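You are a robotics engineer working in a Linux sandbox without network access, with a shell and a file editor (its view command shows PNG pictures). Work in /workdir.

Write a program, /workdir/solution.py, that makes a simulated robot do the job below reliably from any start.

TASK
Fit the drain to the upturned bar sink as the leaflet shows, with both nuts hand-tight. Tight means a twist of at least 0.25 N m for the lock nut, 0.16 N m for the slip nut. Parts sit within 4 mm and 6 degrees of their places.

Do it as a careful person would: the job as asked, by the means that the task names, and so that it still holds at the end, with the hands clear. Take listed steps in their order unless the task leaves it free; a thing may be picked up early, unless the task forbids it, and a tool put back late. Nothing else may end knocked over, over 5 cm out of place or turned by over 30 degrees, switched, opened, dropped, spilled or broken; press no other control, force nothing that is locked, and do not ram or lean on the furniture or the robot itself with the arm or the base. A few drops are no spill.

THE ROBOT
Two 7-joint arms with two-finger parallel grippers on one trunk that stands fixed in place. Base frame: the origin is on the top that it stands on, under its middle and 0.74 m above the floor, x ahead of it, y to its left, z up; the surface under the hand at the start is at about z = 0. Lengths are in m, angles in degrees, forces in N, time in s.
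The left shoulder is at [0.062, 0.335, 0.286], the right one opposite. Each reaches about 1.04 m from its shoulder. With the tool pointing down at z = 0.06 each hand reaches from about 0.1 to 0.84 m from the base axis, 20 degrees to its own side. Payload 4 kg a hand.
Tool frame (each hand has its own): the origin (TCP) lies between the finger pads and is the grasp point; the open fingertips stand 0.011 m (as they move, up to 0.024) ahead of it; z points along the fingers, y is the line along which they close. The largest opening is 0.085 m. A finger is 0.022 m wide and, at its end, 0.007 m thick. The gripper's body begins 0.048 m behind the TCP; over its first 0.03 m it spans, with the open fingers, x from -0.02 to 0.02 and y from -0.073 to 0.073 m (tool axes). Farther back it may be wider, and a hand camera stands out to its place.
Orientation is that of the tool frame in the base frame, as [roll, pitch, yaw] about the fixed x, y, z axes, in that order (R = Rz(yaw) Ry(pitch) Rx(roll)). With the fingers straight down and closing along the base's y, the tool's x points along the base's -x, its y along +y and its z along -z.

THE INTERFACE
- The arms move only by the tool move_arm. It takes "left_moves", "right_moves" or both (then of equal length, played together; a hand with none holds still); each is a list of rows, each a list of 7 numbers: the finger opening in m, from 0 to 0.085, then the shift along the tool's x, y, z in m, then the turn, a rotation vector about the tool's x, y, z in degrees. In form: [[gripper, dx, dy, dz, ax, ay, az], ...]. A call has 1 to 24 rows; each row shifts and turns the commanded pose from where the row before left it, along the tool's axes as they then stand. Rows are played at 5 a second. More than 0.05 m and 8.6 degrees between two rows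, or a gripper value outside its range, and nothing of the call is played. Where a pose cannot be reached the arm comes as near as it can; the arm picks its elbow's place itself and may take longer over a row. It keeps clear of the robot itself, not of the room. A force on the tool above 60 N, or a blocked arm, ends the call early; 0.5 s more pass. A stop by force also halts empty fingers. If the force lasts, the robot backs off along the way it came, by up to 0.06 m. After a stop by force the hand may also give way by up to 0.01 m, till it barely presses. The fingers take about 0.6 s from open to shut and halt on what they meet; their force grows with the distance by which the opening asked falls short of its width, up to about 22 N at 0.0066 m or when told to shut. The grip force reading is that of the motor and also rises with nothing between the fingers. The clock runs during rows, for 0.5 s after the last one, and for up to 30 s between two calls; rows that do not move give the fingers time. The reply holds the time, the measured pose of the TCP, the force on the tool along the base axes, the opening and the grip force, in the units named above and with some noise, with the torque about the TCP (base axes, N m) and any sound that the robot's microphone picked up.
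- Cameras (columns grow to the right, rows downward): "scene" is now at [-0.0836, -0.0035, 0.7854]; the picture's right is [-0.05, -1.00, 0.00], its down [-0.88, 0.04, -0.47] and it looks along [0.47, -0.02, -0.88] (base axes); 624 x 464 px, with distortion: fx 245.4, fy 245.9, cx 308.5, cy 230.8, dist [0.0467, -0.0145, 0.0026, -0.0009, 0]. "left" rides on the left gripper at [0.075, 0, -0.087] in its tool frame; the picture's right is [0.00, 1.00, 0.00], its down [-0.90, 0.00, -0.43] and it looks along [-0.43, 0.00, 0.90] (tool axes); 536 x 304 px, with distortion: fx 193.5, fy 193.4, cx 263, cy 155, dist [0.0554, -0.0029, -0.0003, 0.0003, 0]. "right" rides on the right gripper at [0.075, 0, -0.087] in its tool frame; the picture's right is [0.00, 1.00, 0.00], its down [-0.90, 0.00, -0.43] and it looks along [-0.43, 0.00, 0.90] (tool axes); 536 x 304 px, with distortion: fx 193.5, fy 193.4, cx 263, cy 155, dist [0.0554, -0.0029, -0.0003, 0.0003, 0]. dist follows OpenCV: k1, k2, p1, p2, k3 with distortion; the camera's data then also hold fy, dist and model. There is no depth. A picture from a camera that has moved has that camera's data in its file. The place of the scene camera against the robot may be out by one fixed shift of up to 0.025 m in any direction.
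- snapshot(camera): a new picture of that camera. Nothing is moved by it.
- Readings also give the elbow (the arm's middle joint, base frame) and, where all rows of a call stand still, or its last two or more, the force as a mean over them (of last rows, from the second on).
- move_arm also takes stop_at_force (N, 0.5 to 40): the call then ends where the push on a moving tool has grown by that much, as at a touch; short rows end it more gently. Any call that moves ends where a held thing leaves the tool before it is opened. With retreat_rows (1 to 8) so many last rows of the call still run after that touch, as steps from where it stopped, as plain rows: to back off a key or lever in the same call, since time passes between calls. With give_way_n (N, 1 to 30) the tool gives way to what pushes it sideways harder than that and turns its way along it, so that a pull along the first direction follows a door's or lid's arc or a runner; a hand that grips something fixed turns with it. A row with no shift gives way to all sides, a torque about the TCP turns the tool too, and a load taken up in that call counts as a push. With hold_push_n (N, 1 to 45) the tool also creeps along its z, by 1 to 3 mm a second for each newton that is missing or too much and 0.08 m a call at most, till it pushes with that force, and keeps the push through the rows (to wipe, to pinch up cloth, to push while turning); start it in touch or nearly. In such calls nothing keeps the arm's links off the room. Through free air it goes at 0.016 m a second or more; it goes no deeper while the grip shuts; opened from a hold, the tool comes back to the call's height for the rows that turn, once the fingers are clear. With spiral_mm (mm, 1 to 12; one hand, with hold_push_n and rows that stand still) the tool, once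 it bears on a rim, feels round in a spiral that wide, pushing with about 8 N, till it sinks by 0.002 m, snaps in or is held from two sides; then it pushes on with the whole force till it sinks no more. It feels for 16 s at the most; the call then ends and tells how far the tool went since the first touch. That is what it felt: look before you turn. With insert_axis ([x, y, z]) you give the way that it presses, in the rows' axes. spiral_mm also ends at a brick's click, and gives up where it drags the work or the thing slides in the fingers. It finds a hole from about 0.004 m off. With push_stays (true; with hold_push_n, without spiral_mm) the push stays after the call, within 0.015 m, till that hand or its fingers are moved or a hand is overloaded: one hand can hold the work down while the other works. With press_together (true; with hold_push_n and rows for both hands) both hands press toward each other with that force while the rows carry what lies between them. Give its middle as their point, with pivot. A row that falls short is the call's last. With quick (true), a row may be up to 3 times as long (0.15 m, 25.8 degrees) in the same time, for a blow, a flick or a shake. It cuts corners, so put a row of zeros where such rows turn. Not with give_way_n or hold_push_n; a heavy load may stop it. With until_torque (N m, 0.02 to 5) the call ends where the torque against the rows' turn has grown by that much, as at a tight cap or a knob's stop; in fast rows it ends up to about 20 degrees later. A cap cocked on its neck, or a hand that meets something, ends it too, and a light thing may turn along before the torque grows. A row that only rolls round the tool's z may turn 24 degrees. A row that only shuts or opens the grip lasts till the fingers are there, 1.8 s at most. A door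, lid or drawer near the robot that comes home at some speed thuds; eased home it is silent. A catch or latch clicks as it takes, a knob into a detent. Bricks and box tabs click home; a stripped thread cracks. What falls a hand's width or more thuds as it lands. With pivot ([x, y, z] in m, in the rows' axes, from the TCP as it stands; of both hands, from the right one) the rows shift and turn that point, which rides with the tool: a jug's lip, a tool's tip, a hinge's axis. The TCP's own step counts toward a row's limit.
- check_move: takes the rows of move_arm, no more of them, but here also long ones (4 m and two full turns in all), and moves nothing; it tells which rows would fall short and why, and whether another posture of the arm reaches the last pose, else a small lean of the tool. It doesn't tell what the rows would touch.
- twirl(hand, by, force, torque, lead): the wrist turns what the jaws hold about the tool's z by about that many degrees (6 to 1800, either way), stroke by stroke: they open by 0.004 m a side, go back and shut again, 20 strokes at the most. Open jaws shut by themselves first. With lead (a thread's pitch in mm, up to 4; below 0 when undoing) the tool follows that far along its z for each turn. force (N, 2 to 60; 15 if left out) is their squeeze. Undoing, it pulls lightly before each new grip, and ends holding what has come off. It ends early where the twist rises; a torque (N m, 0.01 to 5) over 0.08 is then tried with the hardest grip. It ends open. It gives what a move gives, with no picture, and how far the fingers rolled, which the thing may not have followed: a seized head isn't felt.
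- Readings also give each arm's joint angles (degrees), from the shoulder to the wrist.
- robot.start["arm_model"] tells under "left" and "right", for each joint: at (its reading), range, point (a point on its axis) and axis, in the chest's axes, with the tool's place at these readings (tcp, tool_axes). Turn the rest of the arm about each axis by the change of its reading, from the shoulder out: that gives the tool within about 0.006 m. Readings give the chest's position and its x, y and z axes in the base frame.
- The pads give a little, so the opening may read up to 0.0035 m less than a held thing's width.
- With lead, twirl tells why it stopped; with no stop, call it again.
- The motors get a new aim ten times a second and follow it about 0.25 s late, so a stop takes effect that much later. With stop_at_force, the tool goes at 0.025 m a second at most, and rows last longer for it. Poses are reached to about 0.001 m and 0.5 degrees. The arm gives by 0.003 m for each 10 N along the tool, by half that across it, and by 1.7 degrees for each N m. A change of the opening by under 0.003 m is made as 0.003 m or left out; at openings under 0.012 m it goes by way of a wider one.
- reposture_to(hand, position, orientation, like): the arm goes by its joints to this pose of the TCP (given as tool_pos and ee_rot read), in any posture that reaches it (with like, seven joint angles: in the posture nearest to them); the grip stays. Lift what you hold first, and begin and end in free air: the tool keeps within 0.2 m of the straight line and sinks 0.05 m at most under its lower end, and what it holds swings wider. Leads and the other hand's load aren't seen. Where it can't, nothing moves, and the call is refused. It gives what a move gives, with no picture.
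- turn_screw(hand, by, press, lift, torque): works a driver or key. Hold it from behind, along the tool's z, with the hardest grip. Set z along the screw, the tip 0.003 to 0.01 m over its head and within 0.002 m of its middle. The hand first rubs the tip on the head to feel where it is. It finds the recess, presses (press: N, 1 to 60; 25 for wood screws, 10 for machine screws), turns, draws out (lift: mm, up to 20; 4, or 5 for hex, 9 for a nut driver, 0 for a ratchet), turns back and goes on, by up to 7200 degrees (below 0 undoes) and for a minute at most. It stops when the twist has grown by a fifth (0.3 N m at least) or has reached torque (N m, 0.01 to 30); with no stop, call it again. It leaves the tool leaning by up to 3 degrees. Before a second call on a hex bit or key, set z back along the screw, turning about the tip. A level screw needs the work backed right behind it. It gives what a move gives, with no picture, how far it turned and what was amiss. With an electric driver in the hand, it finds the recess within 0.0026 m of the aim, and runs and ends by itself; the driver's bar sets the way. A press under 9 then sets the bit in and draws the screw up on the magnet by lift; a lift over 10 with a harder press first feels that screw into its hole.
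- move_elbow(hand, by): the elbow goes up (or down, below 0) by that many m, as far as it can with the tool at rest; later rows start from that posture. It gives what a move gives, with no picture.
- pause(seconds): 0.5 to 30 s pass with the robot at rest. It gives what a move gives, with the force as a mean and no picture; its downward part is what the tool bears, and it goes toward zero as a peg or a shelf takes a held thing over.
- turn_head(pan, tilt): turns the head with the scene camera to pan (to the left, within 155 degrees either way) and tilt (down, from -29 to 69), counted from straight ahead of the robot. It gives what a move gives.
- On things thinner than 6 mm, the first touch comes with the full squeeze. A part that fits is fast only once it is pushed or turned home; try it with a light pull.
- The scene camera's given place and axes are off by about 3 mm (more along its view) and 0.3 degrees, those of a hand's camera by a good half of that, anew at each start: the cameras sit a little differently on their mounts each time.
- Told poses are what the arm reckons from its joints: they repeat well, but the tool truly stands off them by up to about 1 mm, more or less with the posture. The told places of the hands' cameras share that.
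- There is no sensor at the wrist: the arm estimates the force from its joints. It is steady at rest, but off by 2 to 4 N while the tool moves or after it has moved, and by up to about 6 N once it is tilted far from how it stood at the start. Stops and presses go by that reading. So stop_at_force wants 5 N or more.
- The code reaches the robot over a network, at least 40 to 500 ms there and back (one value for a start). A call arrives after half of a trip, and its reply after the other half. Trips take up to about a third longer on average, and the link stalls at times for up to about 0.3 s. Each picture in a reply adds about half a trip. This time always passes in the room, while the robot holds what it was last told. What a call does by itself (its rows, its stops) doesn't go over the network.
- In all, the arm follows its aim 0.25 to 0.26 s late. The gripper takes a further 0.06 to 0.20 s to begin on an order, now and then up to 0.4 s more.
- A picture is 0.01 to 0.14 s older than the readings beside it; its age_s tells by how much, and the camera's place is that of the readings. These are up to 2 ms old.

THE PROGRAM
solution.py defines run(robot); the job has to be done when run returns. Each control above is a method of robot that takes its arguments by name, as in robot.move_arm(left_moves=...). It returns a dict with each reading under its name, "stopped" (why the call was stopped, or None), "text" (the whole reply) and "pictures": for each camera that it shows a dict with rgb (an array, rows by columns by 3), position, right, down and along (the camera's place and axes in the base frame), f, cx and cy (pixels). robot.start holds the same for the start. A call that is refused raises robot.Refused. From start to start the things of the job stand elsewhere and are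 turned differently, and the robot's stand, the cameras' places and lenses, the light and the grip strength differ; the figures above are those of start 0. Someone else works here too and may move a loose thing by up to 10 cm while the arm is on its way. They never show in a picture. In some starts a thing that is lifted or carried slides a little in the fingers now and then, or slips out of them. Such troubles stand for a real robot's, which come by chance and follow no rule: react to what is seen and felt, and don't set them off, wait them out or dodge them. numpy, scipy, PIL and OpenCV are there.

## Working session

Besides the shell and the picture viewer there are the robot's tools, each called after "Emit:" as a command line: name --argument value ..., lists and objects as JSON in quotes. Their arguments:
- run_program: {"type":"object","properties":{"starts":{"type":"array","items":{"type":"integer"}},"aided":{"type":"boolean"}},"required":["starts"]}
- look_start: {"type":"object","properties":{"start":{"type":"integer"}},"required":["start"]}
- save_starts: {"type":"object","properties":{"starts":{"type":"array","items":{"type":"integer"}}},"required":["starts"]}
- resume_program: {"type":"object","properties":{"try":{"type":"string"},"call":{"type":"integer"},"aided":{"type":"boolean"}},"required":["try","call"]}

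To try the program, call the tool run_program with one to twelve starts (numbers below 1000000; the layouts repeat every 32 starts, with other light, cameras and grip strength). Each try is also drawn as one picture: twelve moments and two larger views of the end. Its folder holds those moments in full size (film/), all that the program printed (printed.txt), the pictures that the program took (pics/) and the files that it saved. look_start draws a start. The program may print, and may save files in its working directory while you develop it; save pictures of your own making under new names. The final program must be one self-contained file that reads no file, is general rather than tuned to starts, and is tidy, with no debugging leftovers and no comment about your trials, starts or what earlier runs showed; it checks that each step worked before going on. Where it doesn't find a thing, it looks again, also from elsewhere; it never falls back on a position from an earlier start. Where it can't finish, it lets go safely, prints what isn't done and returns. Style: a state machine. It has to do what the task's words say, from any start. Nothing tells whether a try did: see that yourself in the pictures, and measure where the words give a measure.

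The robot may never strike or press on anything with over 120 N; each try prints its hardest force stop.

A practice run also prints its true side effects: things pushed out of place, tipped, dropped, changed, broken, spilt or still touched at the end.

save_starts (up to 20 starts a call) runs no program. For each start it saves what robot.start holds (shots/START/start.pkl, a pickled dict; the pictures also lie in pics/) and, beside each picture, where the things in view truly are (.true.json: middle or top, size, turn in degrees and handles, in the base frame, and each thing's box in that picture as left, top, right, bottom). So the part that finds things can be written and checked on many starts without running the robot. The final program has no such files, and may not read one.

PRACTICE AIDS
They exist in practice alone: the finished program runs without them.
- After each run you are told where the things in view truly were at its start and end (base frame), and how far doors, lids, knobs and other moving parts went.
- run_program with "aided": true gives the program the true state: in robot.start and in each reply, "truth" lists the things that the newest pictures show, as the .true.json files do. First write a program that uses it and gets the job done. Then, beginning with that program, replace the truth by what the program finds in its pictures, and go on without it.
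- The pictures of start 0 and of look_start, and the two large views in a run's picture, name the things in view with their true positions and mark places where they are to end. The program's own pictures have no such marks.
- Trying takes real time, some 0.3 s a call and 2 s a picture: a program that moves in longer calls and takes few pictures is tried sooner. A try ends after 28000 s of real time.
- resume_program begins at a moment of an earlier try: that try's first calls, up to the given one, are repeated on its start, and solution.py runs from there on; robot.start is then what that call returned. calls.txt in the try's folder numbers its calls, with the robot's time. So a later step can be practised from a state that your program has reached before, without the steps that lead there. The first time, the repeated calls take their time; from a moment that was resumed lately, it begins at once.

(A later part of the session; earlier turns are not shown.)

```bash
cd /workdir; cat src/e_arm.py
```

```text
# ---------------------------------------------------------------------------- the arms

UPPER_ARM, FOREARM, WRIST = 0.421, 0.314, 0.3095
# Balls that cover the hand behind its palm, with its camera: x, y, z and radius.
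HAND_BALLS = np.array([(0.083, -0.01, -0.10, 0.026), (0.083, 0.01, -0.10, 0.026),
                       (0.06, -0.025, -0.16, 0.03), (0.06, 0.025, -0.16, 0.03),
                       (-0.035, 0, -0.103, 0.028), (0, 0, -0.11, 0.04), (0, 0, -0.16, 0.045),
                       (0, 0, -0.21, 0.045), (0, 0, -0.26, 0.045), (0, 0, -0.31, 0.05)])
SNUG, ROOMY = 0.003, 0.018      # least gap to other things at a grasp, and on the way
STANDOFF = 0.075                # from the last look at a part to the grasp


def backed(pose, by):
    return pose.moved(-by * pose.axis)


class Setback(Exception):
    """A step did not work; the job has to look how things stand and try again."""


class NoWay(Setback):
    """A hand cannot get to where it is needed. Nothing was moved."""


class Link:
    """The robot's controls and its latest readings."""

    def __init__(self, robot):
        self.robot = robot
        self.readings = robot.start

    def call(self, control, **arguments):
        try:
            reply = getattr(self.robot, control)(**arguments)
        except self.robot.Refused as refusal:
            raise Setback(f"{control} was refused: {refusal}") from refusal
        if "left_tool_pos" in reply:
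            self.readings = reply
        return reply


class Arm:
    def __init__(self, link, name):
        self.link, self.name = link, name
        self.sense = 1 if name == "right" else -1       # of the first and the last joint
        start = link.readings
        self.shoulder = np.add(start["chest position"], start["arm_model"][name]["point"][1])
        self.shoulder[:2] = start["arm_model"][name]["point"][0][:2]
        self.room = self.other = None
        self.aim = self.pose            # the commanded pose, which the rows build on
        self.jaws = WIDEST
        self.mount = np.zeros(6)
        self.calibrated = False
        self.load = self.held = None    # the part in the jaws, and its pose in the tool frame
        self.gripped = 0.0              # the opening at which the jaws closed on it

    def reading(self, name):
        return self.link.readings[f"{self.name}_{name}"]

    @property
    def pose(self):
        axes = Rotation.from_euler("xyz", self.reading("ee_rot"), degrees=True).as_matrix()
        return Pose(np.array(self.reading("tool_pos"), float), axes)

    @property
    def opening(self):
        return self.reading("opening")

    @property
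    def joints(self):
        return np.array(self.reading("joint angles"), float)

    @property
    def slant(self):
        """The lean of the tool at which the held part stands upright."""
        return np.degrees(np.arctan2(self.held.axis[0], -self.held.axis[2]))

    def picture(self):
        data = self.link.call("snapshot", camera=self.name)["pictures"][self.name]
        return Picture(data, self.mount, self.pose, self.opening)

    def links(self):
        """Cylinders that cover this arm as it stands."""
        pose, elbow = self.pose, np.array(self.reading("elbow"))
        wrist = pose.p - WRIST * pose.axis
        return [rod(self.shoulder, elbow, 0.05), rod(elbow, wrist, 0.05),
                rod(wrist, pose.outward([0.03, 0, -0.06]), 0.075)]

    # ---- planning

    def elbows(self, wrists):
        """Where the elbow is for each place of the wrist, when it is kept high."""
        reach = wrists - self.shoulder
        span = length(reach)
        cosine = (UPPER_ARM ** 2 + span ** 2 - FOREARM ** 2) / (2 * UPPER_ARM * span)
        rise = (np.arcsin(reach[..., 2] / span) + np.arccos(np.clip(cosine, -1, 1)))[..., None]
        return self.shoulder + UPPER_ARM * (np.cos(rise) * unit(reach * [1, 1, 0]) + np.sin(rise) * UP)

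    def burden(self, poses, margin, opening=None, without=None, alone=False, passing=False):
        """A cost for each tool pose: infinite out of reach or within margin of something.

        The part named by without is no obstacle; with alone, the other arm will make way.
        With a roomy margin, the hand must also keep out of all that is not known to be free."""
        p, R = np.array([pose.p for pose in poses]), np.array([pose.R for pose in poses])
        wrist = p - WRIST * R[:, :, 2]
        reach, elbow = wrist - self.shoulder, self.elbows(wrist)
        span = length(reach)
        bend = np.degrees(np.arccos(np.clip(np.sum(unit(wrist - elbow) * R[:, :, 2], axis=1), -1, 1)))
        twist = np.abs(wrap(bearing(R[:, :, 1].T) + 90 - bearing(reach.T))) * (not passing)

        corners = gripper_blocks(self.jaws_width() if opening is None else opening)
        if self.load:
            corners += [self.held.outward(circle(r, z)) for r, z, _ in self.load.profile[1::2]]
        balls = np.vstack([np.pad(np.vstack(corners), ((0, 0), (0, 1))), HAND_BALLS])
        points = np.concatenate([p[:, None] + np.einsum("nij,kj->nki", R, balls[:, :3]),
                                 np.stack([elbow, (elbow + wrist) / 2], axis=1)], axis=1)
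        radii = np.append(balls[:, 3], [0.05, 0.05])
        other = [(self.other.shoulder, UP, 0.3, 0.05)] if alone else self.other.links()
        gaps = np.min(self.room.gaps(points, without, other) - radii, axis=-1)
        over_table = np.min(points[..., 2] - radii, axis=1) + Room.SINKAGE
        to_edge = np.min(self.room.inside(points) - radii, axis=1)
        to_unknown = self.room.unknown(points, radii)
        doubt = excess(0.04 - to_edge, 0.02) + excess(0.035 - to_unknown, 0.02).sum(axis=0)

        cost = (excess(0.30 - span, 0.025) + excess(span - 0.65, 0.04) + excess(bend - 95, 12)
                + excess(35 - bend, 7) + excess(twist - 80, 35) + excess(0.03 - gaps, 0.012).sum(axis=0)
                + doubt * (5 if passing else 1))
        fits = ((span > 0.258) & (span < 0.718) & (bend < 113) & (twist < 150)
                & (np.abs(bearing(reach.T)) < 165) & (gaps.min(axis=0) > margin) & (over_table > margin)
                & (to_unknown.min(axis=0) > margin - 0.008))
        return np.where(fits, cost, np.inf)

    def jaws_width(self):
        return self.opening if self.load else self.jaws

    def polar(self, pose):
        """A pose as the wrist's bearing and distance from the shoulder, height, twist and lean."""
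        reach = pose.p - WRIST * pose.axis - self.shoulder
        return np.array([bearing(reach), length(reach[:2]), pose.p[2],
                         wrap(pose.yaw - bearing(reach)), pose.lean])

    def from_polar(self, around, out, z, twist, lean):
        R = attitude(around + twist, lean)
        p = self.shoulder + out * heading(around) + WRIST * R[:, 2]
        return Pose(np.array([p[0], p[1], z]), R)

    def sweep(self, first, last, lowest):
        """Poses between two polar poses. Those out of reach sink, but not below lowest."""
        swing = min(7, 3 / max(first[1], last[1]))
        count = 1 + int(np.max(np.abs(last - first) / (swing, 0.03, 0.04, 15, 10)))
        steps = np.linspace(first, last, count + 1)[1:]
        _, out, z, _, lean = steps.T
        ceiling = (self.shoulder[2] + np.sqrt(np.maximum(0.7 ** 2 - out ** 2, 0))
                   - WRIST * np.cos(np.radians(lean)))
        steps[:, 2] = np.minimum(z, np.maximum(ceiling, lowest))
        return [self.from_polar(*step) for step in steps]

    def routes(self, goal):
        """Ways to the goal, best first: up, round the shoulder, and down."""
        first, last = self.polar(self.aim), self.polar(goal)
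        wound = self.sense * self.joints[6]
        first[3] = wound + wrap(first[3] - wound)
        high = max(first[2], last[2], 0.37)
        found = []
        for start, end, out in itertools.product(
                {min(first[2] + rise, high) for rise in (0, 0.05, 0.11, 0.2, 1)},
                {min(last[2] + rise, high) for rise in (0, 0.08, 1)}, (None, 0.19, 0.3, 0.42)):
            if out and min(start, end) < high:
                continue
            stops = [np.array([*first[:2], start, *first[3:]]), np.array([*last[:2], end, *last[3:]])]
            if out:
                stops[1:1] = [np.array([stop[0], out, high, stop[3], 0]) for stop in stops]
            up = self.sweep(first, stops[0], first[2]) if start > first[2] else []
            across = [pose for a, b in zip(stops, stops[1:])
                      for pose in self.sweep(a, b, min(first[2], last[2]))]
            route = up + across + (self.sweep(stops[-1], last, last[2]) if end > last[2] else [])
            cost = self.crossing_cost(route[:-1], goal)
            if min(pose.p[2] for pose in across) > high - 0.001 and not out:       # the last resort
                cost = min(cost, 1000)
            travel = sum(length(b.p - a.p) for a, b in zip([self.aim] + route, route))
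            found.append((cost + 2 * travel, route[:-1] + [goal]))
        return [route for cost, route in sorted(found, key=rating) if np.isfinite(cost)]

    def crossing_cost(self, poses, goal):
        """The cost of passing these poses; straight above the ends a snug gap will do."""
        if not poses:
            return 0.0
        at_ends = [min(length((pose.p - end.p)[:2]) + end.apart(pose)[1] / 200
                       for end in (self.aim, goal)) < 0.02 for pose in poses]
        cost = self.burden(poses, np.where(at_ends, -0.001, ROOMY), passing=True)
        cost = np.where(at_ends & np.isfinite(cost), 0, cost)
        return cost.max() / 2 + cost.sum() / 5

    # ---- moving

    def rows(self, poses):
        steps = [b.seen_from(a) for a, b in zip([self.aim] + poses, poses)]
        return [[float(v) for v in (self.jaws, *step.p,
                                    *Rotation.from_matrix(step.R).as_rotvec(degrees=True))]
                for step in steps]

    def can_follow(self, poses):
        poses = poses[::-1][::-(-len(poses) // 24)][::-1]
        try:
            reply = self.link.call("check_move", **{f"{self.name}_moves": self.rows(poses)})
        except Setback:
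            return False
        return "would fall short" not in reply["text"]

    def follow(self, poses, step=0.035, swing=8.0, **guards):
        """Play a path. Gives why it was stopped, if it was."""
        aims = []
        for a, b in zip([self.aim] + poses, poses):
            count = int(np.max(np.divide(a.apart(b), (step, swing)))) + 1
            aims += [a.toward(b, (k + 1) / count) for k in range(count)]
        for k in range(0, len(aims), 24):
            batch = aims[k:k + 24]
            reply = self.link.call("move_arm", **{f"{self.name}_moves": self.rows(batch)}, **guards)
            far, angle = self.pose.apart(batch[-1])
            self.aim = self.pose if reply["stopped"] or far > 0.002 or angle > 1.5 else batch[-1]
            self.check_hold(reply)
            if reply["stopped"] or far > 0.012 or angle > 6:
                return reply["stopped"] or "the arm fell short"
        return None

    def go(self, poses, **pace):
        stopped = self.follow(poses, **pace)
        if stopped:
            raise Setback(f"the {self.name} arm was stopped: {stopped}")

    def settle(self, goal):
        """Go straight to a nearby pose and take out what is left of the error."""
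        self.go([goal, goal], step=0.015, swing=5)
        far, angle = self.pose.apart(goal)
        if far > 0.0008 or angle > 0.8:
            self.aim = self.pose
            self.go([goal, goal])

    def route_to(self, goal, then=()):
        """A route that the arm can follow, and the poses after it; None if there is none."""
        return next((route for route in self.routes(goal)[:3]
                     if self.can_follow(route + list(then))), None)

    def travel(self, goals, onward=lambda goal: (), opening=None):
        """Go to the first of these poses that can be got to, and be gone on from."""
        self.jaws = opening or self.jaws
        for goal in goals:
            route = self.route_to(goal, onward(goal))
            if route:
                for k in range(0, len(route), 9):
                    self.go(route[k:k + 9], step=0.03 if self.load else 0.045)
                    self.straighten()
                self.go([goal])
                return goal
        raise NoWay(f"the {self.name} hand has no way to where it is needed")

    def straighten(self):
        """Bring a strayed elbow back up, so that the arm stands as it was planned."""
        wrist = self.aim.outward(-WRIST * UP)
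        around, upper = bearing(wrist - self.shoulder), self.elbows(wrist) - self.shoulder
        regular = [self.sense * around, np.degrees(np.arctan2(upper @ heading(around), upper[2])), 0]
        for _ in range(int((abs(self.joints[2]) + 15) // 35)):
            like = self.joints
            like[:3] += min(1, 35 / (abs(like[2]) + 1)) * (regular - like[:3])
            try:
                reply = self.link.call(
                    "reposture_to", hand=self.name, position=self.aim.p.tolist(), like=like.tolist(),
                    orientation=Rotation.from_matrix(self.aim.R).as_euler("xyz", degrees=True).tolist())
            except Setback:
                return
            if reply["stopped"]:
                self.aim = self.pose
            self.check_hold(reply)

    def feel_toward(self, goal, force=8.0, step=0.005):
        """Go slowly toward a pose. Tells whether something was touched on the way."""
        stopped = self.follow([goal], step=step, stop_at_force=force)
        if stopped and "force" not in stopped:
            raise Setback(f"the {self.name} arm was stopped: {stopped}")
        return bool(stopped)

    def rise(self, by):
        self.go([self.aim.moved(max(by, 0) * UP)], step=0.02)

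    def withdraw(self):
        """Leave a low spot: upward, or backward if the robot's own body is above."""
        if self.can_follow([self.aim.moved(z * UP) for z in (0.03, 0.07, 0.12)]):
            self.rise(0.04)
        else:
            self.go([self.aim.moved(0.005 * UP), backed(self.aim, STANDOFF)], step=0.02)

    def set_jaws(self, opening):
        self.jaws = min(opening, WIDEST)
        self.follow([self.aim])

    def grasp(self, part, pose, width):
        """Shut the jaws on a part that has this pose."""
        self.set_jaws(0.0)
        if not width - 0.004 < self.opening < width + 0.0025:
            raise Setback(f"the jaws did not close on the {part.name}")
        held = pose.seen_from(self.pose)
        middle = held.outward(part.height / 2 * UP)
        middle[1] = np.sign(middle[1]) * WALL if part in RINGS else 0.0
        axis = unit(held.axis * [1, 0, 1])
        self.held = Pose(middle - part.height / 2 * axis, frame_along(axis))
        self.load, self.gripped = part, self.opening
        self.room.lifted.add(part)

    def release(self, opening):
        self.load = None
        self.set_jaws(opening)

    def twirl(self, by, torque):
        """Screw a nut on from above. Gives how far the fingers rolled and if the twist rose."""
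        before = self.joints[6]
        reply = self.link.call("twirl", hand=self.name, by=by, torque=torque, lead=1000 * PITCH)
        self.aim, self.jaws = self.pose, max(self.opening, 0.072)
        wound = self.sense * (self.joints[6] - before)
        self.go([Pose(self.aim.p, self.aim.R @ turn(share * wound * UP)) for share in (0.3, 0.6, 1)])
        if reply["stopped"] and "twist" not in reply["stopped"]:
            raise Setback(f"the nut could not be turned: {reply['stopped']}")
        return reply["fingers rolled"], bool(reply["stopped"])

    def stroke(self, arc, width, torque):
        """Shut the jaws and swing along an arc. Gives the angle swung and if the twist rose."""
        self.set_jaws(0.0)
        if abs(self.opening - width) > 0.008:
            raise Setback("the jaws did not close on the nut")
        stopped = self.follow(arc[1:], until_torque=torque)
        if stopped and "torque" not in stopped and "twist" not in stopped:
            raise Setback(f"the nut could not be turned: {stopped}")
        return abs(wrap(self.pose.yaw - arc[0].yaw)), bool(stopped)

    def check_hold(self, reply):
        if self.load and ("left the tool" in (reply["stopped"] or "") or self.opening < 0.5 * self.gripped):
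            part, self.load = self.load, None
            self.room.last_seen[part] = self.pose.outward(self.held.p)
            raise Setback(f"the {part.name} slipped out of the jaws")
```

```bash
cd /workdir; sed -n 1,330p src/g_job.py
```

```text
# ---------------------------------------------------------------------------- the job

YAWS = range(0, 360, 15)
LEANS = range(-48, 49, 8)
MOST_SLANT = 36             # of the hand to a part that it puts on
FLAT_LEAN = 55              # of the hand at a ring that lies flat
MOST_STEPS = 60             # states entered for one part before the job is given up
LOCK_TORQUE, SLIP_TORQUE = 0.38, 0.45
STROKE, STROKE_LEAN, STROKE_OPENING = 90, 45, 0.072


def jaw_pose(base, yaw, lean, width, grip, rise=0.0022):
    """The tool pose that closes on the axis of base with the fingertips grip above it.

    Leaning fingertips cross the axis no more than rise above their low corner."""
    R, side, slope = attitude(yaw, lean), (1 if lean >= 0 else -1), np.radians(abs(lean))
    inset = min(PAD_WIDTH / 2 * np.cos(slope), rise / max(np.tan(slope), 1e-6))
    corner = grip * UP - side * inset * heading(yaw)
    return base.carrying(Pose(corner - R @ [-side * PAD_WIDTH / 2, 0, fingertip(width)], R))


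def views(target, distance, leans, yaws=YAWS):
    """Tool poses whose camera looks at the target from that distance."""
    attitudes = [attitude(yaw, lean) for lean in leans for yaw in yaws]
    return [Pose(target - R @ (CAMERA + distance * CAMERA_VIEW), R) for R in attitudes]


def upright(pose):
    return pose.axis[2] > 0.7


def differ(pose, other, shift, tilt):
    return length(pose.p - other.p) > shift or angle_between(pose.axis, other.axis) > tilt


def awkward(part, slant):
    """Whether a part that is held at this slant has to be taken anew before it is put on."""
    return (np.abs(slant) > MOST_SLANT) & (part not in RINGS)


def span(part, pose):
    """What the jaws close on when they take a part as it lies."""
    return part.width if upright(pose) or part is not WASHER else 2 * part.radius


def ring_grasps(room, part, pose, footings):
    """Pinches of a ring's wall, and a cost for each.

    Where it lies on the ground, only the corners of steeply leaning fingers catch its edges."""
    frame, poses, costs = Pose(pose.p, tipped_to(pose.axis)), [], []
    for spoke, cost in zip(SPOKES, footings):
        wall, within = frame.outward(np.outer([WALL, WALL - 0.025], heading(spoke)))
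        ground = SINK_TOP if room.beside_sink(within) < 0 else 0.0
        leans = LEANS if wall[2] - ground > 0.012 else [FLAT_LEAN] + [0] * (part is GASKET)
        for side, lean in itertools.product((-90, 90), leans):
            poses.append(jaw_pose(Pose(wall, frame.R), spoke + side, lean, part.width, 0.0, 0.0008))
            costs.append(cost + 3 * (leans is not LEANS))
    return poses, np.array(costs)


def round_grasps(part, pose):
    """Grasps across a part that stands, stands on its head or lies on its side, and their costs."""
    yaws, leans, grip = YAWS, LEANS, part.grip
    if upright(pose):
        base = Pose(pose.p, tipped_to(pose.axis))
    elif pose.axis[2] < -0.7:
        base = Pose(pose.outward(part.height * UP), tipped_to(-pose.axis))
        leans, grip = (60, 50, 30, 0), 0.03 if part is TAILPIECE else 0.002
    else:
        middle = pose.outward(part.height / 2 * UP)
        base = Pose(middle, np.eye(3))
        yaws, leans, grip = bearing(pose.axis) + np.array([0, 180]), range(-50, 61, 10), -0.012
    rise = 0.0008 if part is WASHER else 0.0022       # its spigot is short
    poses = [jaw_pose(base, yaw, lean, span(part, pose), grip, rise) for yaw in yaws for lean in leans]
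    return poses, np.zeros(len(poses))


class Job:
    """The state machine. Each state is a method that gives the next state."""

    def __init__(self, robot):
        self.link = Link(robot)
        self.arms = [Arm(self.link, name) for name in HANDS]
        self.room = Room([arm.shoulder for arm in self.arms], robot.start["head pan, tilt"][0])
        for arm, other in zip(self.arms, self.arms[::-1]):
            arm.room, arm.other = self.room, other
        self.arm = self.arms[0]     # the arm at work
        self.tight = set()
        self.missed = set()         # parts that a whole search did not turn up
        self.footings = None        # how well the present ring can be pinched at each of SPOKES
        self.witness = None         # the picture in which the present part was last seen
        self.mishaps = []           # part and tool pose of each grasp that came to nothing
        self.ghosts = []            # part and place of each sighting that a closer look belied

    @property
    def undone(self):
        return [part for part in PARTS
                if part not in (self.tight if part in TIGHT_SEAT else self.room.fitted)]

    @property
    def part(self):
        return self.undone[0]

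    def run(self):
        state, steps = self.survey, Counter()
        while self.undone and state != self.finish and steps[self.part] < MOST_STEPS:
            steps[self.part] += 1
            try:
                state = state()
            except Setback as setback:
                print(f"Setback: {setback}.")
                state = self.recover
        self.finish()

    # ---- choosing an arm and a pose

    def choose(self, poses, extra=lambda arm: 0.0, arms=None, margin=ROOMY, **context):
        """Take the arm that suits one of these poses best. Gives its best poses in order."""
        options = []
        for arm in arms or self.arms:
            cost = (arm.burden(poses, margin, alone=True, **context) + extra(arm)
                    + np.array([arm.aim.apart(pose)[1] for pose in poses]) / 300)
            order = [k for k in np.argsort(cost)[:8] if np.isfinite(cost[k])]
            if order:
                options.append((cost[order[0]] + 0.5 * (arm is not self.arm), arm, order))
        if not options:
            raise NoWay("neither hand can get to where it is needed")
        _, self.arm, order = min(options, key=rating)
        places = [poses[order[0]].p, poses[order[0]].outward(-WRIST * UP)]
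        if not self.park(self.arm.other, places):       # the arm at work may bar its way
            self.park(self.arm)
            self.park(self.arm.other, places)
        return [poses[k] for k in order]

    def park(self, arm, places=()):
        """Take an arm away from the sink and the other arm's work at places. Tells if it went."""
        places = np.array([self.room.sink.p, *places])
        busy = np.vstack([np.linspace(arm.other.shoulder, place, 6) for place in places])[:, :2]

        def crowding(pose):
            wrist = pose.outward(-WRIST * UP)
            taken = np.vstack([np.linspace(arm.elbows(wrist), wrist, 4), pose.p])[:, :2]
            return excess(0.42 - length(taken[:, None] - busy).min(axis=1), 0.08).sum()

        poses = [arm.from_polar(around, out, 0.38, 0, 0)
                 for around in range(-135, 136, 15) for out in (0.17, 0.25, 0.33, 0.41)]
        cost = arm.burden(poses, ROOMY, alone=True) + [
            crowding(pose) + length(pose.p - arm.shoulder) + length(pose.p - arm.aim.p) for pose in poses]
        if arm.aim.p[2] < 0.35 or crowding(arm.aim) > cost.min() + 0.3:
            try:
                arm.travel([poses[k] for k in np.argsort(cost)[:5]])
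            except NoWay:
                return False
        return True

    def look(self, target, distance, leans=(25, 10, 0), arms=None, yaws=YAWS):
        """A picture of the target from a hand's camera, at that distance if there is room."""
        poses = [pose for more in (0, 0.07, 0.2) for pose in views(target, distance + more, leans, yaws)]
        costs = [self.room.behind_sink(target + circle(0.04, 0), eye).sum()
                 + 120 * (length(eye - target) - distance) for eye in (pose.outward(CAMERA) for pose in poses)]
        goals = self.choose(poses, lambda arm: costs, arms, opening=WIDEST)
        if not self.arm.calibrated:
            self.calibrate()
        self.arm.travel(goals, opening=WIDEST)
        picture = self.arm.picture()
        self.room.note(picture)
        return picture

    def calibrate(self):
        """Look at the sink's pads from three sides, to learn how the hand's camera sits."""
        arm, room, seen = self.arm, self.room, []
        outward = bearing(room.sink.p - arm.shoulder)
        for side in (-80, 0, 80):
            poses = views(room.sink.p, max(0.24, room.stack_top() + 0.03), (25, 12, 0),
                          outward + side + np.array([0, -20, 20]))
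            cost = arm.burden(poses, ROOMY, WIDEST)
            if np.isfinite(cost.min()):
                arm.travel([poses[k] for k in np.argsort(cost)[:3]], opening=WIDEST)
                picture = arm.picture()
                room.note(picture)
                if locate_sink(room, picture):
                    outline = pad_outline(room.sink, picture.camera.p, room.stack(), 0.002)
                    seen.append((picture, picture.edges(outline, room.sink, "dark", 1.5)))
        if seen:
            arm.mount = calibrate(room, seen)
        arm.calibrated = True

    def find_sink(self, picture, held=()):
        if not locate_sink(self.room, picture, held):
            raise Setback("the sink does not show under the hand")

    def scene_picture(self, pan=None):
        if pan is not None:
            self.link.call("turn_head", pan=float(np.clip(pan, -100, 100)), tilt=60.0)
            self.room.pan = self.link.readings["head pan, tilt"][0]
        return Picture(self.link.call("snapshot", camera="scene")["pictures"]["scene"], np.zeros(6))

    def note_waiting(self, picture):
        """Update where the later parts are, as far as a hand's picture shows them."""
        room = self.room
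        for part in self.undone[1:]:
            if part in room.fitted:
                continue
            known = room.loose.get(part)
            pose = known and sight(room, picture, part, known.p, 0.04)
            pose = pose or sight(room, picture, part, picture.camera.p, 0.45)
            if pose:
                room.loose[part], room.last_seen[part] = pose, pose.p
            elif known and picture.shows_table(known.outward(part.cloud)):
                del room.loose[part]
        room.note(picture)

    # ---- the states

    def survey(self):
        """Find the sink and the parts, with the arms out of the way."""
        pictures = itertools.chain((self.scene_picture(pan) for pan in (None, 0, -35, 35)),
                                   (arm.picture() for arm in self.arms))
        picture = next((p for p in pictures if locate_sink(self.room, p)), None)
        if picture is None:
            print("The sink is nowhere to be seen.")
            return self.finish
        self.room.note(picture)
        for arm in sorted(self.arms, key=lambda arm: length(arm.aim.p - arm.shoulder)):
            self.park(arm)
        pictures = (picture, self.scene_picture())
        self.room.note(pictures[1])
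        for part in PARTS:
            match, pose = max((best_match(self.room, picture, part) for picture in pictures),
                              key=rating)
            if match > FAR_MATCH:
                self.room.loose[part], self.room.last_seen[part] = pose, pose.p
        return self.find

    def leads(self, part):
        """Places at which to look for a part, the likely ones first."""
        room, shun = self.room, []
        near = room.last_seen.get(part, room.sink.p)
        if part in room.last_seen:
            yield near
            shun.append(near)
        for pan in (None, bearing(near), bearing(near) - 45, bearing(near) + 45):
            for arm in (self.arm, self.arm.other):
                self.park(arm, [near])
            pose = sight(room, self.scene_picture(pan), part, effort=1 if pan is None else 2, shun=shun)
            if pose:
                yield pose.p
                shun.append(pose.p)
        places = room.cells[6::14, 6::14].reshape(-1, 3)
        places = places[(room.inside(places) > 0.03) & (room.beside_sink(places) > 0)]
        yield from [room.sink.p, *places[np.argsort(length(places - near))]]

    def search(self, picture, near, reach, witness=None):
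        """Search a hand's picture thoroughly for the present part. Gives match and pose."""
        ghosts = [place for part, place in self.ghosts if part is self.part]
        shun = [place for place in ghosts if sum(length(np.array(ghosts) - place) < 0.02) > 1]
        return best_match(self.room, picture, self.part, near, reach, 3, shun, witness)

    def spot(self, picture, near, reach):
        """Note the present part if it shows in a picture; on the sink, that takes a second one."""
        part, room = self.part, self.room
        match, pose = self.search(picture, near, reach)
        if match > CLOSE_MATCH and on_sink(pose):
            room.loose[part], witness = pose, picture
            try:
                picture = self.look(pose.p, 0.29, yaws=witness.hand.yaw + np.arange(60, 301, 15))
            finally:
                del room.loose[part]
            match, pose = self.search(picture, pose.p, 0.2, witness)
        if match < CLOSE_MATCH:
            return None
        self.note_found(picture, pose)
        self.note_waiting(picture)
        return pose

    def find(self):
        """Get a close look at the next part."""
        part, room = self.part, self.room
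        room.loose.pop(part, None)
        for lead in self.leads(part):
            over_sink = room.beside_sink(lead * [1, 1, 0]) < 0
            target = np.array([*lead[:2], min(lead[2], room.stack_top()) if over_sink else 0.0])
            with suppress(NoWay):
                picture = self.look(target, 0.29)
                if over_sink:
                    locate_sink(room, picture)
                if self.spot(picture, target, 0.22):
                    return self.fetch
        print(f"The {part.name} is nowhere to be seen.")
        if part in self.missed:
            return self.finish
        self.missed.add(part)
        self.ghosts.clear()
        return self.check

    def note_found(self, picture, pose):
        room = self.room
        room.loose = {part: at for part, at in room.loose.items() if length(at.p - pose.p) > 0.025}
        room.loose[self.part], room.last_seen[self.part] = pose, pose.p
        self.witness = picture
        if self.part in RINGS and picture.opening > 0.06:
            self.footings = footing(picture, pose)

    def look_again(self, picture, sure, enough):
        """The present part's pose from closer by, or None. A match under sure starts a search."""
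        part, before = self.part, self.room.loose[self.part]
        match, pose = fit_resting(self.room, picture, part, before)
        if match < sure:
            better, other = self.search(picture, before.p, 0.15, self.witness)
            if better > max(match + 0.05, CLOSE_MATCH):
                match, pose = better, other
        if match < enough:
            self.ghosts.append((part, before.p))
            return None
        self.note_found(picture, pose)
        return pose

    def grasps(self, opening):
        """Choose an arm for the present part. Gives grasps after which it reaches the outlet."""
        part, pose = self.part, self.room.loose[self.part]
        poses, costs = (ring_grasps(self.room, part, pose, self.footings) if part in RINGS
                        else round_grasps(part, pose))
        held = np.array([pose.axis @ grasp.R for grasp in poses])
        slants = np.round(np.degrees(np.arctan2(held[:, 0], -held[:, 2])))
        costs += [sum(6 * np.all(np.less(grasp.apart(failed), (0.03, 25)))
                      for thing, failed in self.mishaps if thing is part) for grasp in poses]
        if upright(pose):
            costs += excess(np.abs(slants), 11 if part in RINGS + (WASHER,) else 18)
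            costs += 8 * awkward(part, slants)
        else:
```

```bash
cd /workdir; sed -n 330,660p src/g_job.py
```

```text
        else:
            costs += excess(np.abs(slants) - 45, 15)
        above = self.room.on_outlet(self.room.stack_top() + 0.03)

        def extra(arm):
            def burden(poses):
                return arm.burden(poses, SNUG, opening, part, alone=True)

            onward = {slant: burden([jaw_pose(above, yaw, slant, part.width, part.grip)
                                     for yaw in YAWS]).min() for slant in set(slants)}
            return (costs + burden([backed(grasp, STANDOFF) for grasp in poses]) / 3
                    + [min(onward[slant], 30) * upright(pose) for slant in slants])

        return self.choose(poses, extra, margin=SNUG, opening=opening, without=part)

    def pick(self):
        """Take the present part, with one look from just behind the grasp and one from there."""
        part, room = self.part, self.room
        pose = room.loose[part]
        opening = 0.032 if part in RINGS else min(span(part, pose) + 0.022, WIDEST)
        goals = [backed(grasp, STANDOFF) for grasp in self.grasps(opening)]
        arm = self.arm
        if not arm.calibrated:
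            self.calibrate()
        self.mishaps.append((part, backed(goals[0], -STANDOFF)))
        goal = arm.travel(goals, lambda goal: [backed(goal, -STANDOFF)], opening=WIDEST)
        self.mishaps[-1] = (part, backed(goal, -STANDOFF))
        picture = arm.picture()
        self.note_waiting(picture)
        seen = self.look_again(picture, 0.78 if upright(pose) else 0.9, CLOSE_MATCH)
        if seen is None:
            return self.find
        if differ(seen, pose, 0.006, 8):
            self.mishaps.pop()
            return self.pick
        self.reach_round(seen, backed(goal, -STANDOFF).moved(seen.p - pose.p), opening)
        there = self.look_again(arm.picture(), 0.55, 0.4)
        if there is None or differ(there, seen, 0.005, 12):
            arm.go([goal], step=0.015)
            return self.pick if there else self.find
        arm.grasp(part, seen, span(part, seen))
        self.mishaps.pop()
        del room.loose[part]
        on_drain = room.on_drain(part, seen)
        if not on_drain:
            arm.withdraw()
        elif arm.feel_toward(arm.aim.moved(max(room.stack_top() + 0.015 - seen.p[2], 0.01) * UP), 12):
            arm.release(opening)
            raise Setback(f"the {part.name} does not come off the drain")
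        return self.set_aside if awkward(part, arm.slant) or (on_drain and part in PERCHED) else self.place

    def reach_round(self, pose, grasp, opening):
        """Feel the way to a grasp. At a ring the fingertips go on down, past it or to the ground."""
        arm, part = self.arm, self.part
        arm.jaws = opening
        arm.settle(backed(grasp, STANDOFF - 0.02))
        touched = arm.feel_toward(grasp, force=10)
        if touched and length(arm.pose.p - grasp.p) > 0.007:
            arm.go([backed(grasp, STANDOFF)], step=0.015)
            raise Setback(f"the fingers met something on the way to the {part.name}")
        if part in RINGS:
            if touched or arm.feel_toward(grasp.moved(-0.007 * pose.axis), force=7, step=0.002):
                arm.go([arm.aim.moved(-0.0028 * UP)])
        elif touched:
            arm.rise(0.002)
        else:
            arm.settle(grasp)

    def set_aside(self):
        """Put the part down to take it anew; see meanwhile to what it was to rest on."""
        self.put_down()
        return self.check if self.part in PERCHED else self.find

    def put_down(self):
        """Put the held part on a clear spot of the table, as nearly upright as the hand can."""
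        arm, part, poses, costs = self.arm, self.arm.load, [], []
        leans = {np.clip(arm.slant, -most, most) for most in (75, 65, 57, 50, 40, 20)}
        for spot, lean, yaw, gap in itertools.product(
                self.room.clearings(arm.aim.p)[:24:3], leans, range(0, 360, 30), (0.002, 0.012)):
            R = attitude(yaw, lean)
            poses.append(Pose(lying(part, spot, R @ arm.held.axis).p + gap * UP - R @ arm.held.p, R))
            costs.append(abs(arm.slant - lean) / 2 + 100 * gap + 3 * length(spot - arm.aim.p))
        goals = self.choose(poses, lambda arm: np.array(costs), [arm], SNUG)
        above = arm.travel([goal.moved(0.04 * UP) for goal in goals], lambda goal: [goal.moved(-0.04 * UP)])
        arm.feel_toward(above.moved(-0.041 * UP), force=6)
        self.room.loose[part] = arm.pose.carrying(arm.held)
        self.room.last_seen[part] = self.room.loose[part].p
        arm.release(arm.opening + 0.024)
        arm.go([backed(arm.aim, 0.04).moved(0.06 * UP)], step=0.015)

    def over_outlet(self, yaw, z):
        """The tool pose that holds the part upright on the outlet's axis, its foot at z."""
        R = attitude(yaw, self.arm.slant)
        return Pose(self.room.on_outlet(z).p - R @ self.arm.held.p, R)

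    def release_height(self, yaw):
        """How far down the held part can be taken before the hand would meet the drain."""
        part, level = self.part, self.over_outlet(yaw, 0.0)
        if part in RINGS:
            return 0.159 - level.outward(gripper_blocks(part.width)[0])[:, 2].min()
        palm = level.outward([[-0.02, 0, PALM], [0.02, 0, PALM]])[:, 2].min()
        return max(part.seat, self.room.stack_top() + 0.005 - palm)

    def line_up(self, yaw, z):
        """Bring the held part over the outlet, as the hand's camera shows them both."""
        arm = self.arm
        for _ in range(4):
            picture = arm.picture()
            arm.held = fit_held(picture, self.part, arm.held)
            self.find_sink(picture, [(self.part, arm.pose.carrying(arm.held))])
            goal = self.over_outlet(yaw, z)
            if length((goal.p - arm.pose.p)[:2]) < 0.008 and arm.pose.apart(goal)[1] < 3:
                return
            arm.settle(goal)

    def place(self):
        """Lower the held part onto the outlet and let it go."""
        arm, part = self.arm, self.part
        hover = self.room.stack_top() + 0.025
        goals = self.choose([self.over_outlet(yaw, hover) for yaw in YAWS], arms=[arm], margin=SNUG)
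        yaw = arm.travel(goals, lambda goal: [self.over_outlet(goal.yaw, self.release_height(goal.yaw))]).yaw
        for shift in [np.zeros(3), *circle(0.0012, 0, 4), *circle(0.0022, 0, 6)]:
            self.line_up(yaw, hover)
            lowest = self.release_height(yaw)
            arm.settle(self.over_outlet(yaw, hover - 0.016).moved(shift))
            press = 0.004 * (lowest == part.seat)
            arm.feel_toward(self.over_outlet(yaw, lowest - press).moved(shift), force=7, step=0.003)
            if arm.pose.outward(arm.held.p)[2] < lowest + 0.004:
                self.room.last_seen[part] = self.room.on_outlet(part.seat).p
                arm.release(0.017 if part in RINGS else arm.opening + 0.014)
                self.lift_clear(part.seat + part.height)
                return self.check
            arm.go([self.over_outlet(yaw, hover - 0.01)], step=0.01)
        print(f"The {part.name} does not go on as it is held.")
        return self.set_aside

    def lift_clear(self, top=0.0):
        tips = self.arm.aim.outward(np.vstack(gripper_blocks(self.arm.jaws)[:2]))[:, 2].min()
        self.arm.rise(max(self.room.stack_top(), top) + 0.025 - tips)

    def check(self):
        """See whether the present part sits in its place, and whether the one before still does."""
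        part, room = self.part, self.room
        room.loose.pop(part, None)
        room.fitted[part] = part.seat       # so that the hand keeps clear of it
        try:
            picture = self.look(room.on_outlet(part.seat).p, 0.22, (-22, -12))
        finally:
            del room.fitted[part]
        self.find_sink(picture)
        pose = fit_seated(room, picture, part)
        if pose:
            self.note_found(picture, pose)
        pose = pose or self.spot(picture, room.sink.p, 0.15)
        if pose and seated(room, part, pose):
            del room.loose[part]
            room.fitted[part] = part.seat
            return self.next_step()
        print(f"The {part.name} is not in its place.")
        if part in PERCHED and not (pose and room.on_drain(part, pose)):
            below = PARTS[PARTS.index(part) - 1]
            there = fit_seated(room, picture, below)
            if there is None or not seated(room, below, there):
                del room.fitted[below]
                room.last_seen[below] = room.on_outlet(below.seat).p
                return self.check
        return self.fetch if pose else self.find

    def next_step(self):
        if self.part not in self.room.fitted:
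            return self.find
        return self.tighten_lock_nut if self.part is LOCK_NUT else self.tighten_slip_nut

    def fetch(self):
        """Choose how to deal with the present part where it was found."""
        part, pose = self.part, self.room.loose[self.part]
        round_outlet = length((pose.p - self.room.sink.p)[:2]) < 0.021 and pose.p[2] < OUTLET_TOP
        return self.press_ring if part in RINGS and round_outlet else self.pick

    def press_ring(self):
        """Press the high side of a cocked ring down the outlet's cone, with the fingers shut."""
        part, room = self.part, self.room
        ring = room.loose.pop(part)
        spoke = bearing(-ring.axis)
        high = ring.p + tipped_to(ring.axis) @ ((WALL + 0.007) * heading(spoke))
        low = room.on_outlet(part.seat - 0.002).p + (WALL + 0.007) * heading(spoke)

        def path(yaw):
            return [Pose(point + fingertip(0) * UP, attitude(yaw))
                    for point in (np.array([*high[:2], OUTLET_TOP + 0.02]), high + 0.012 * UP, low)]

        goals = self.choose([path(spoke + side)[0] for side in (0, 180)], margin=SNUG, opening=0.002)
        yaw = self.arm.travel(goals, lambda goal: path(goal.yaw), opening=0.002).yaw
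        for pose in path(yaw)[1:]:
            if self.arm.feel_toward(pose, force=12):
                break
        self.lift_clear()
        return self.check

    def run_down(self, rolled):
        """Note that the present nut was turned. Tells whether it may be right down by now."""
        nut, fitted = self.part, self.room.fitted
        fitted[nut] = max(fitted[nut] - PITCH * rolled / 360, TIGHT_SEAT[nut])
        return fitted[nut] < TIGHT_SEAT[nut] + 0.003

    def tighten_lock_nut(self):
        """Run the lock nut down from above, a turn at a time, till it is tight."""
        room, tight = self.room, TIGHT_SEAT[LOCK_NUT]

        def grip_at(yaw, lift=0.0):
            z = max(room.fitted[LOCK_NUT] + 0.0028, tight + 0.0042)
            return jaw_pose(room.on_outlet(z + lift), yaw, 0, LOCK_NUT.width, 0)

        goals = self.choose([grip_at(yaw, 0.04) for yaw in YAWS], margin=SNUG, opening=0.075,
                            extra=lambda arm: [abs(wrap(yaw - bearing(room.sink.p - arm.shoulder))) / 40
                                               for yaw in YAWS])
        arm = self.arm
        yaw = arm.travel(goals, lambda goal: [grip_at(goal.yaw)], opening=0.075).yaw
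        for _ in range(8):
            self.find_sink(arm.picture())
            arm.settle(grip_at(yaw, min(max(arm.pose.p[2] - grip_at(yaw).p[2], 0), 0.02)))
            if arm.feel_toward(grip_at(yaw), force=10):
                raise Setback("the fingers met something on the way to the lock nut")
            rolled, stopped = arm.twirl(360, LOCK_TORQUE)
            if self.run_down(rolled) and stopped:
                self.lift_clear()
                self.tight.add(LOCK_NUT)
                return self.find
        del room.fitted[LOCK_NUT]
        raise Setback("the lock nut does not come tight")

    def stroke_arc(self, first, lean):
        base = self.room.on_outlet(max(self.room.fitted[SLIP_NUT] - 0.002, TIGHT_SEAT[SLIP_NUT]))
        return [jaw_pose(base, yaw, lean, SLIP_NUT.width, 0.0025)
                for yaw in np.linspace(first, first - STROKE, 13)]

    def tighten_slip_nut(self):
        """Turn the slip nut by strokes from the side, as the tailpiece stands in the way above."""
        arcs = [self.stroke_arc(yaw, lean) for yaw in YAWS for lean in (STROKE_LEAN, -STROKE_LEAN)]

        def ways_in(arms=None):
            return self.choose([backed(arc[0], 0.06) for arc in arcs], arms=arms, margin=SNUG,
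                               opening=STROKE_OPENING, extra=lambda arm: [
                                   arm.burden(arc, 0.0, STROKE_OPENING, SLIP_NUT, True).max()
                                   for arc in arcs])

        ways_in()
        arm = self.arm
        self.find_sink(self.look(self.room.sink.p, 0.32, (0, -12, -22), [arm]))
        start = arm.travel(ways_in([arm]), lambda goal: self.stroke_arc(goal.yaw, goal.lean),
                           opening=STROKE_OPENING)
        arm.settle(backed(self.stroke_arc(start.yaw, start.lean)[0], 0.05))
        if arm.feel_toward(self.stroke_arc(start.yaw, start.lean)[0], force=10):
            raise Setback("the fingers met something on the way to the slip nut")
        stops = 0
        for _ in range(26):
            arc = self.stroke_arc(start.yaw, start.lean)
            arm.settle(arc[0])
            rolled, stopped = arm.stroke(arc, SLIP_NUT.width, SLIP_TORQUE)
            arm.set_jaws(STROKE_OPENING)
            # The torque reading drifts over a long swing, so only a prompt stop counts.
            stops = stops + 1 if self.run_down(rolled) and stopped and rolled < 40 else 0
            if stops == 2:
                arm.go([backed(arm.aim, 0.06)], step=0.015)
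                self.tight.add(SLIP_NUT)
                return self.finish
            arm.go([pose for pose in arc[::-1] if wrap(pose.yaw - arm.aim.yaw) > -1] or arc[:1])
        del room.fitted[SLIP_NUT]
        raise Setback("the slip nut does not come tight")

    def free_hand(self):
        """Open the hand a little if it carries nothing, and draw it back from the work."""
        arm = self.arm
        arm.aim = arm.pose
        if not arm.load:
            arm.set_jaws(max(arm.opening + 0.008, arm.jaws))
        if self.at_drain():
            self.lift_clear()
        elif arm.aim.p[2] < 0.1:
            arm.withdraw()

    def at_drain(self):
        return length((self.arm.aim.p - self.room.sink.p)[:2]) < 0.1

    def recover(self):
        """Free the hand after a setback, and go on from how things stand."""
        part, room = self.part, self.room
        if not room.last_seen:
            return self.survey
        with suppress(Setback):
            self.free_hand()
        if self.arm.load:
            return self.set_aside
        if part in room.fitted and room.fitted[part] < part.seat - 0.001:       # on its thread
            return self.next_step()
        return self.check if self.at_drain() or part in room.fitted else self.find

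    def let_go(self):
        """Put down what the hand holds: on a clear spot, or else straight below."""
        arm = self.arm
        with suppress(Setback):
            if arm.load:
                self.put_down()
        if arm.load:
            with suppress(Setback):
                arm.feel_toward(arm.aim.moved(-arm.pose.outward(arm.held.p)[2] * UP), force=6)
            arm.release(arm.opening + 0.014)
        self.free_hand()

    def finish(self):
        """Take the hands away and say how things stand."""
        if self.room.sink:
            with suppress(Setback):
                self.let_go()
            for arm in (self.arm, self.arm.other, self.arm):
                with suppress(Setback):
                    self.park(arm)
        for part in self.undone:
            print(f"Not done: the {part.name} is not {'tight' if part in self.room.fitted else 'fitted'}.")
        if not self.undone:
            print("The drain is fitted and both nuts are tight.")


def run(robot):
    Job(robot).run()
```

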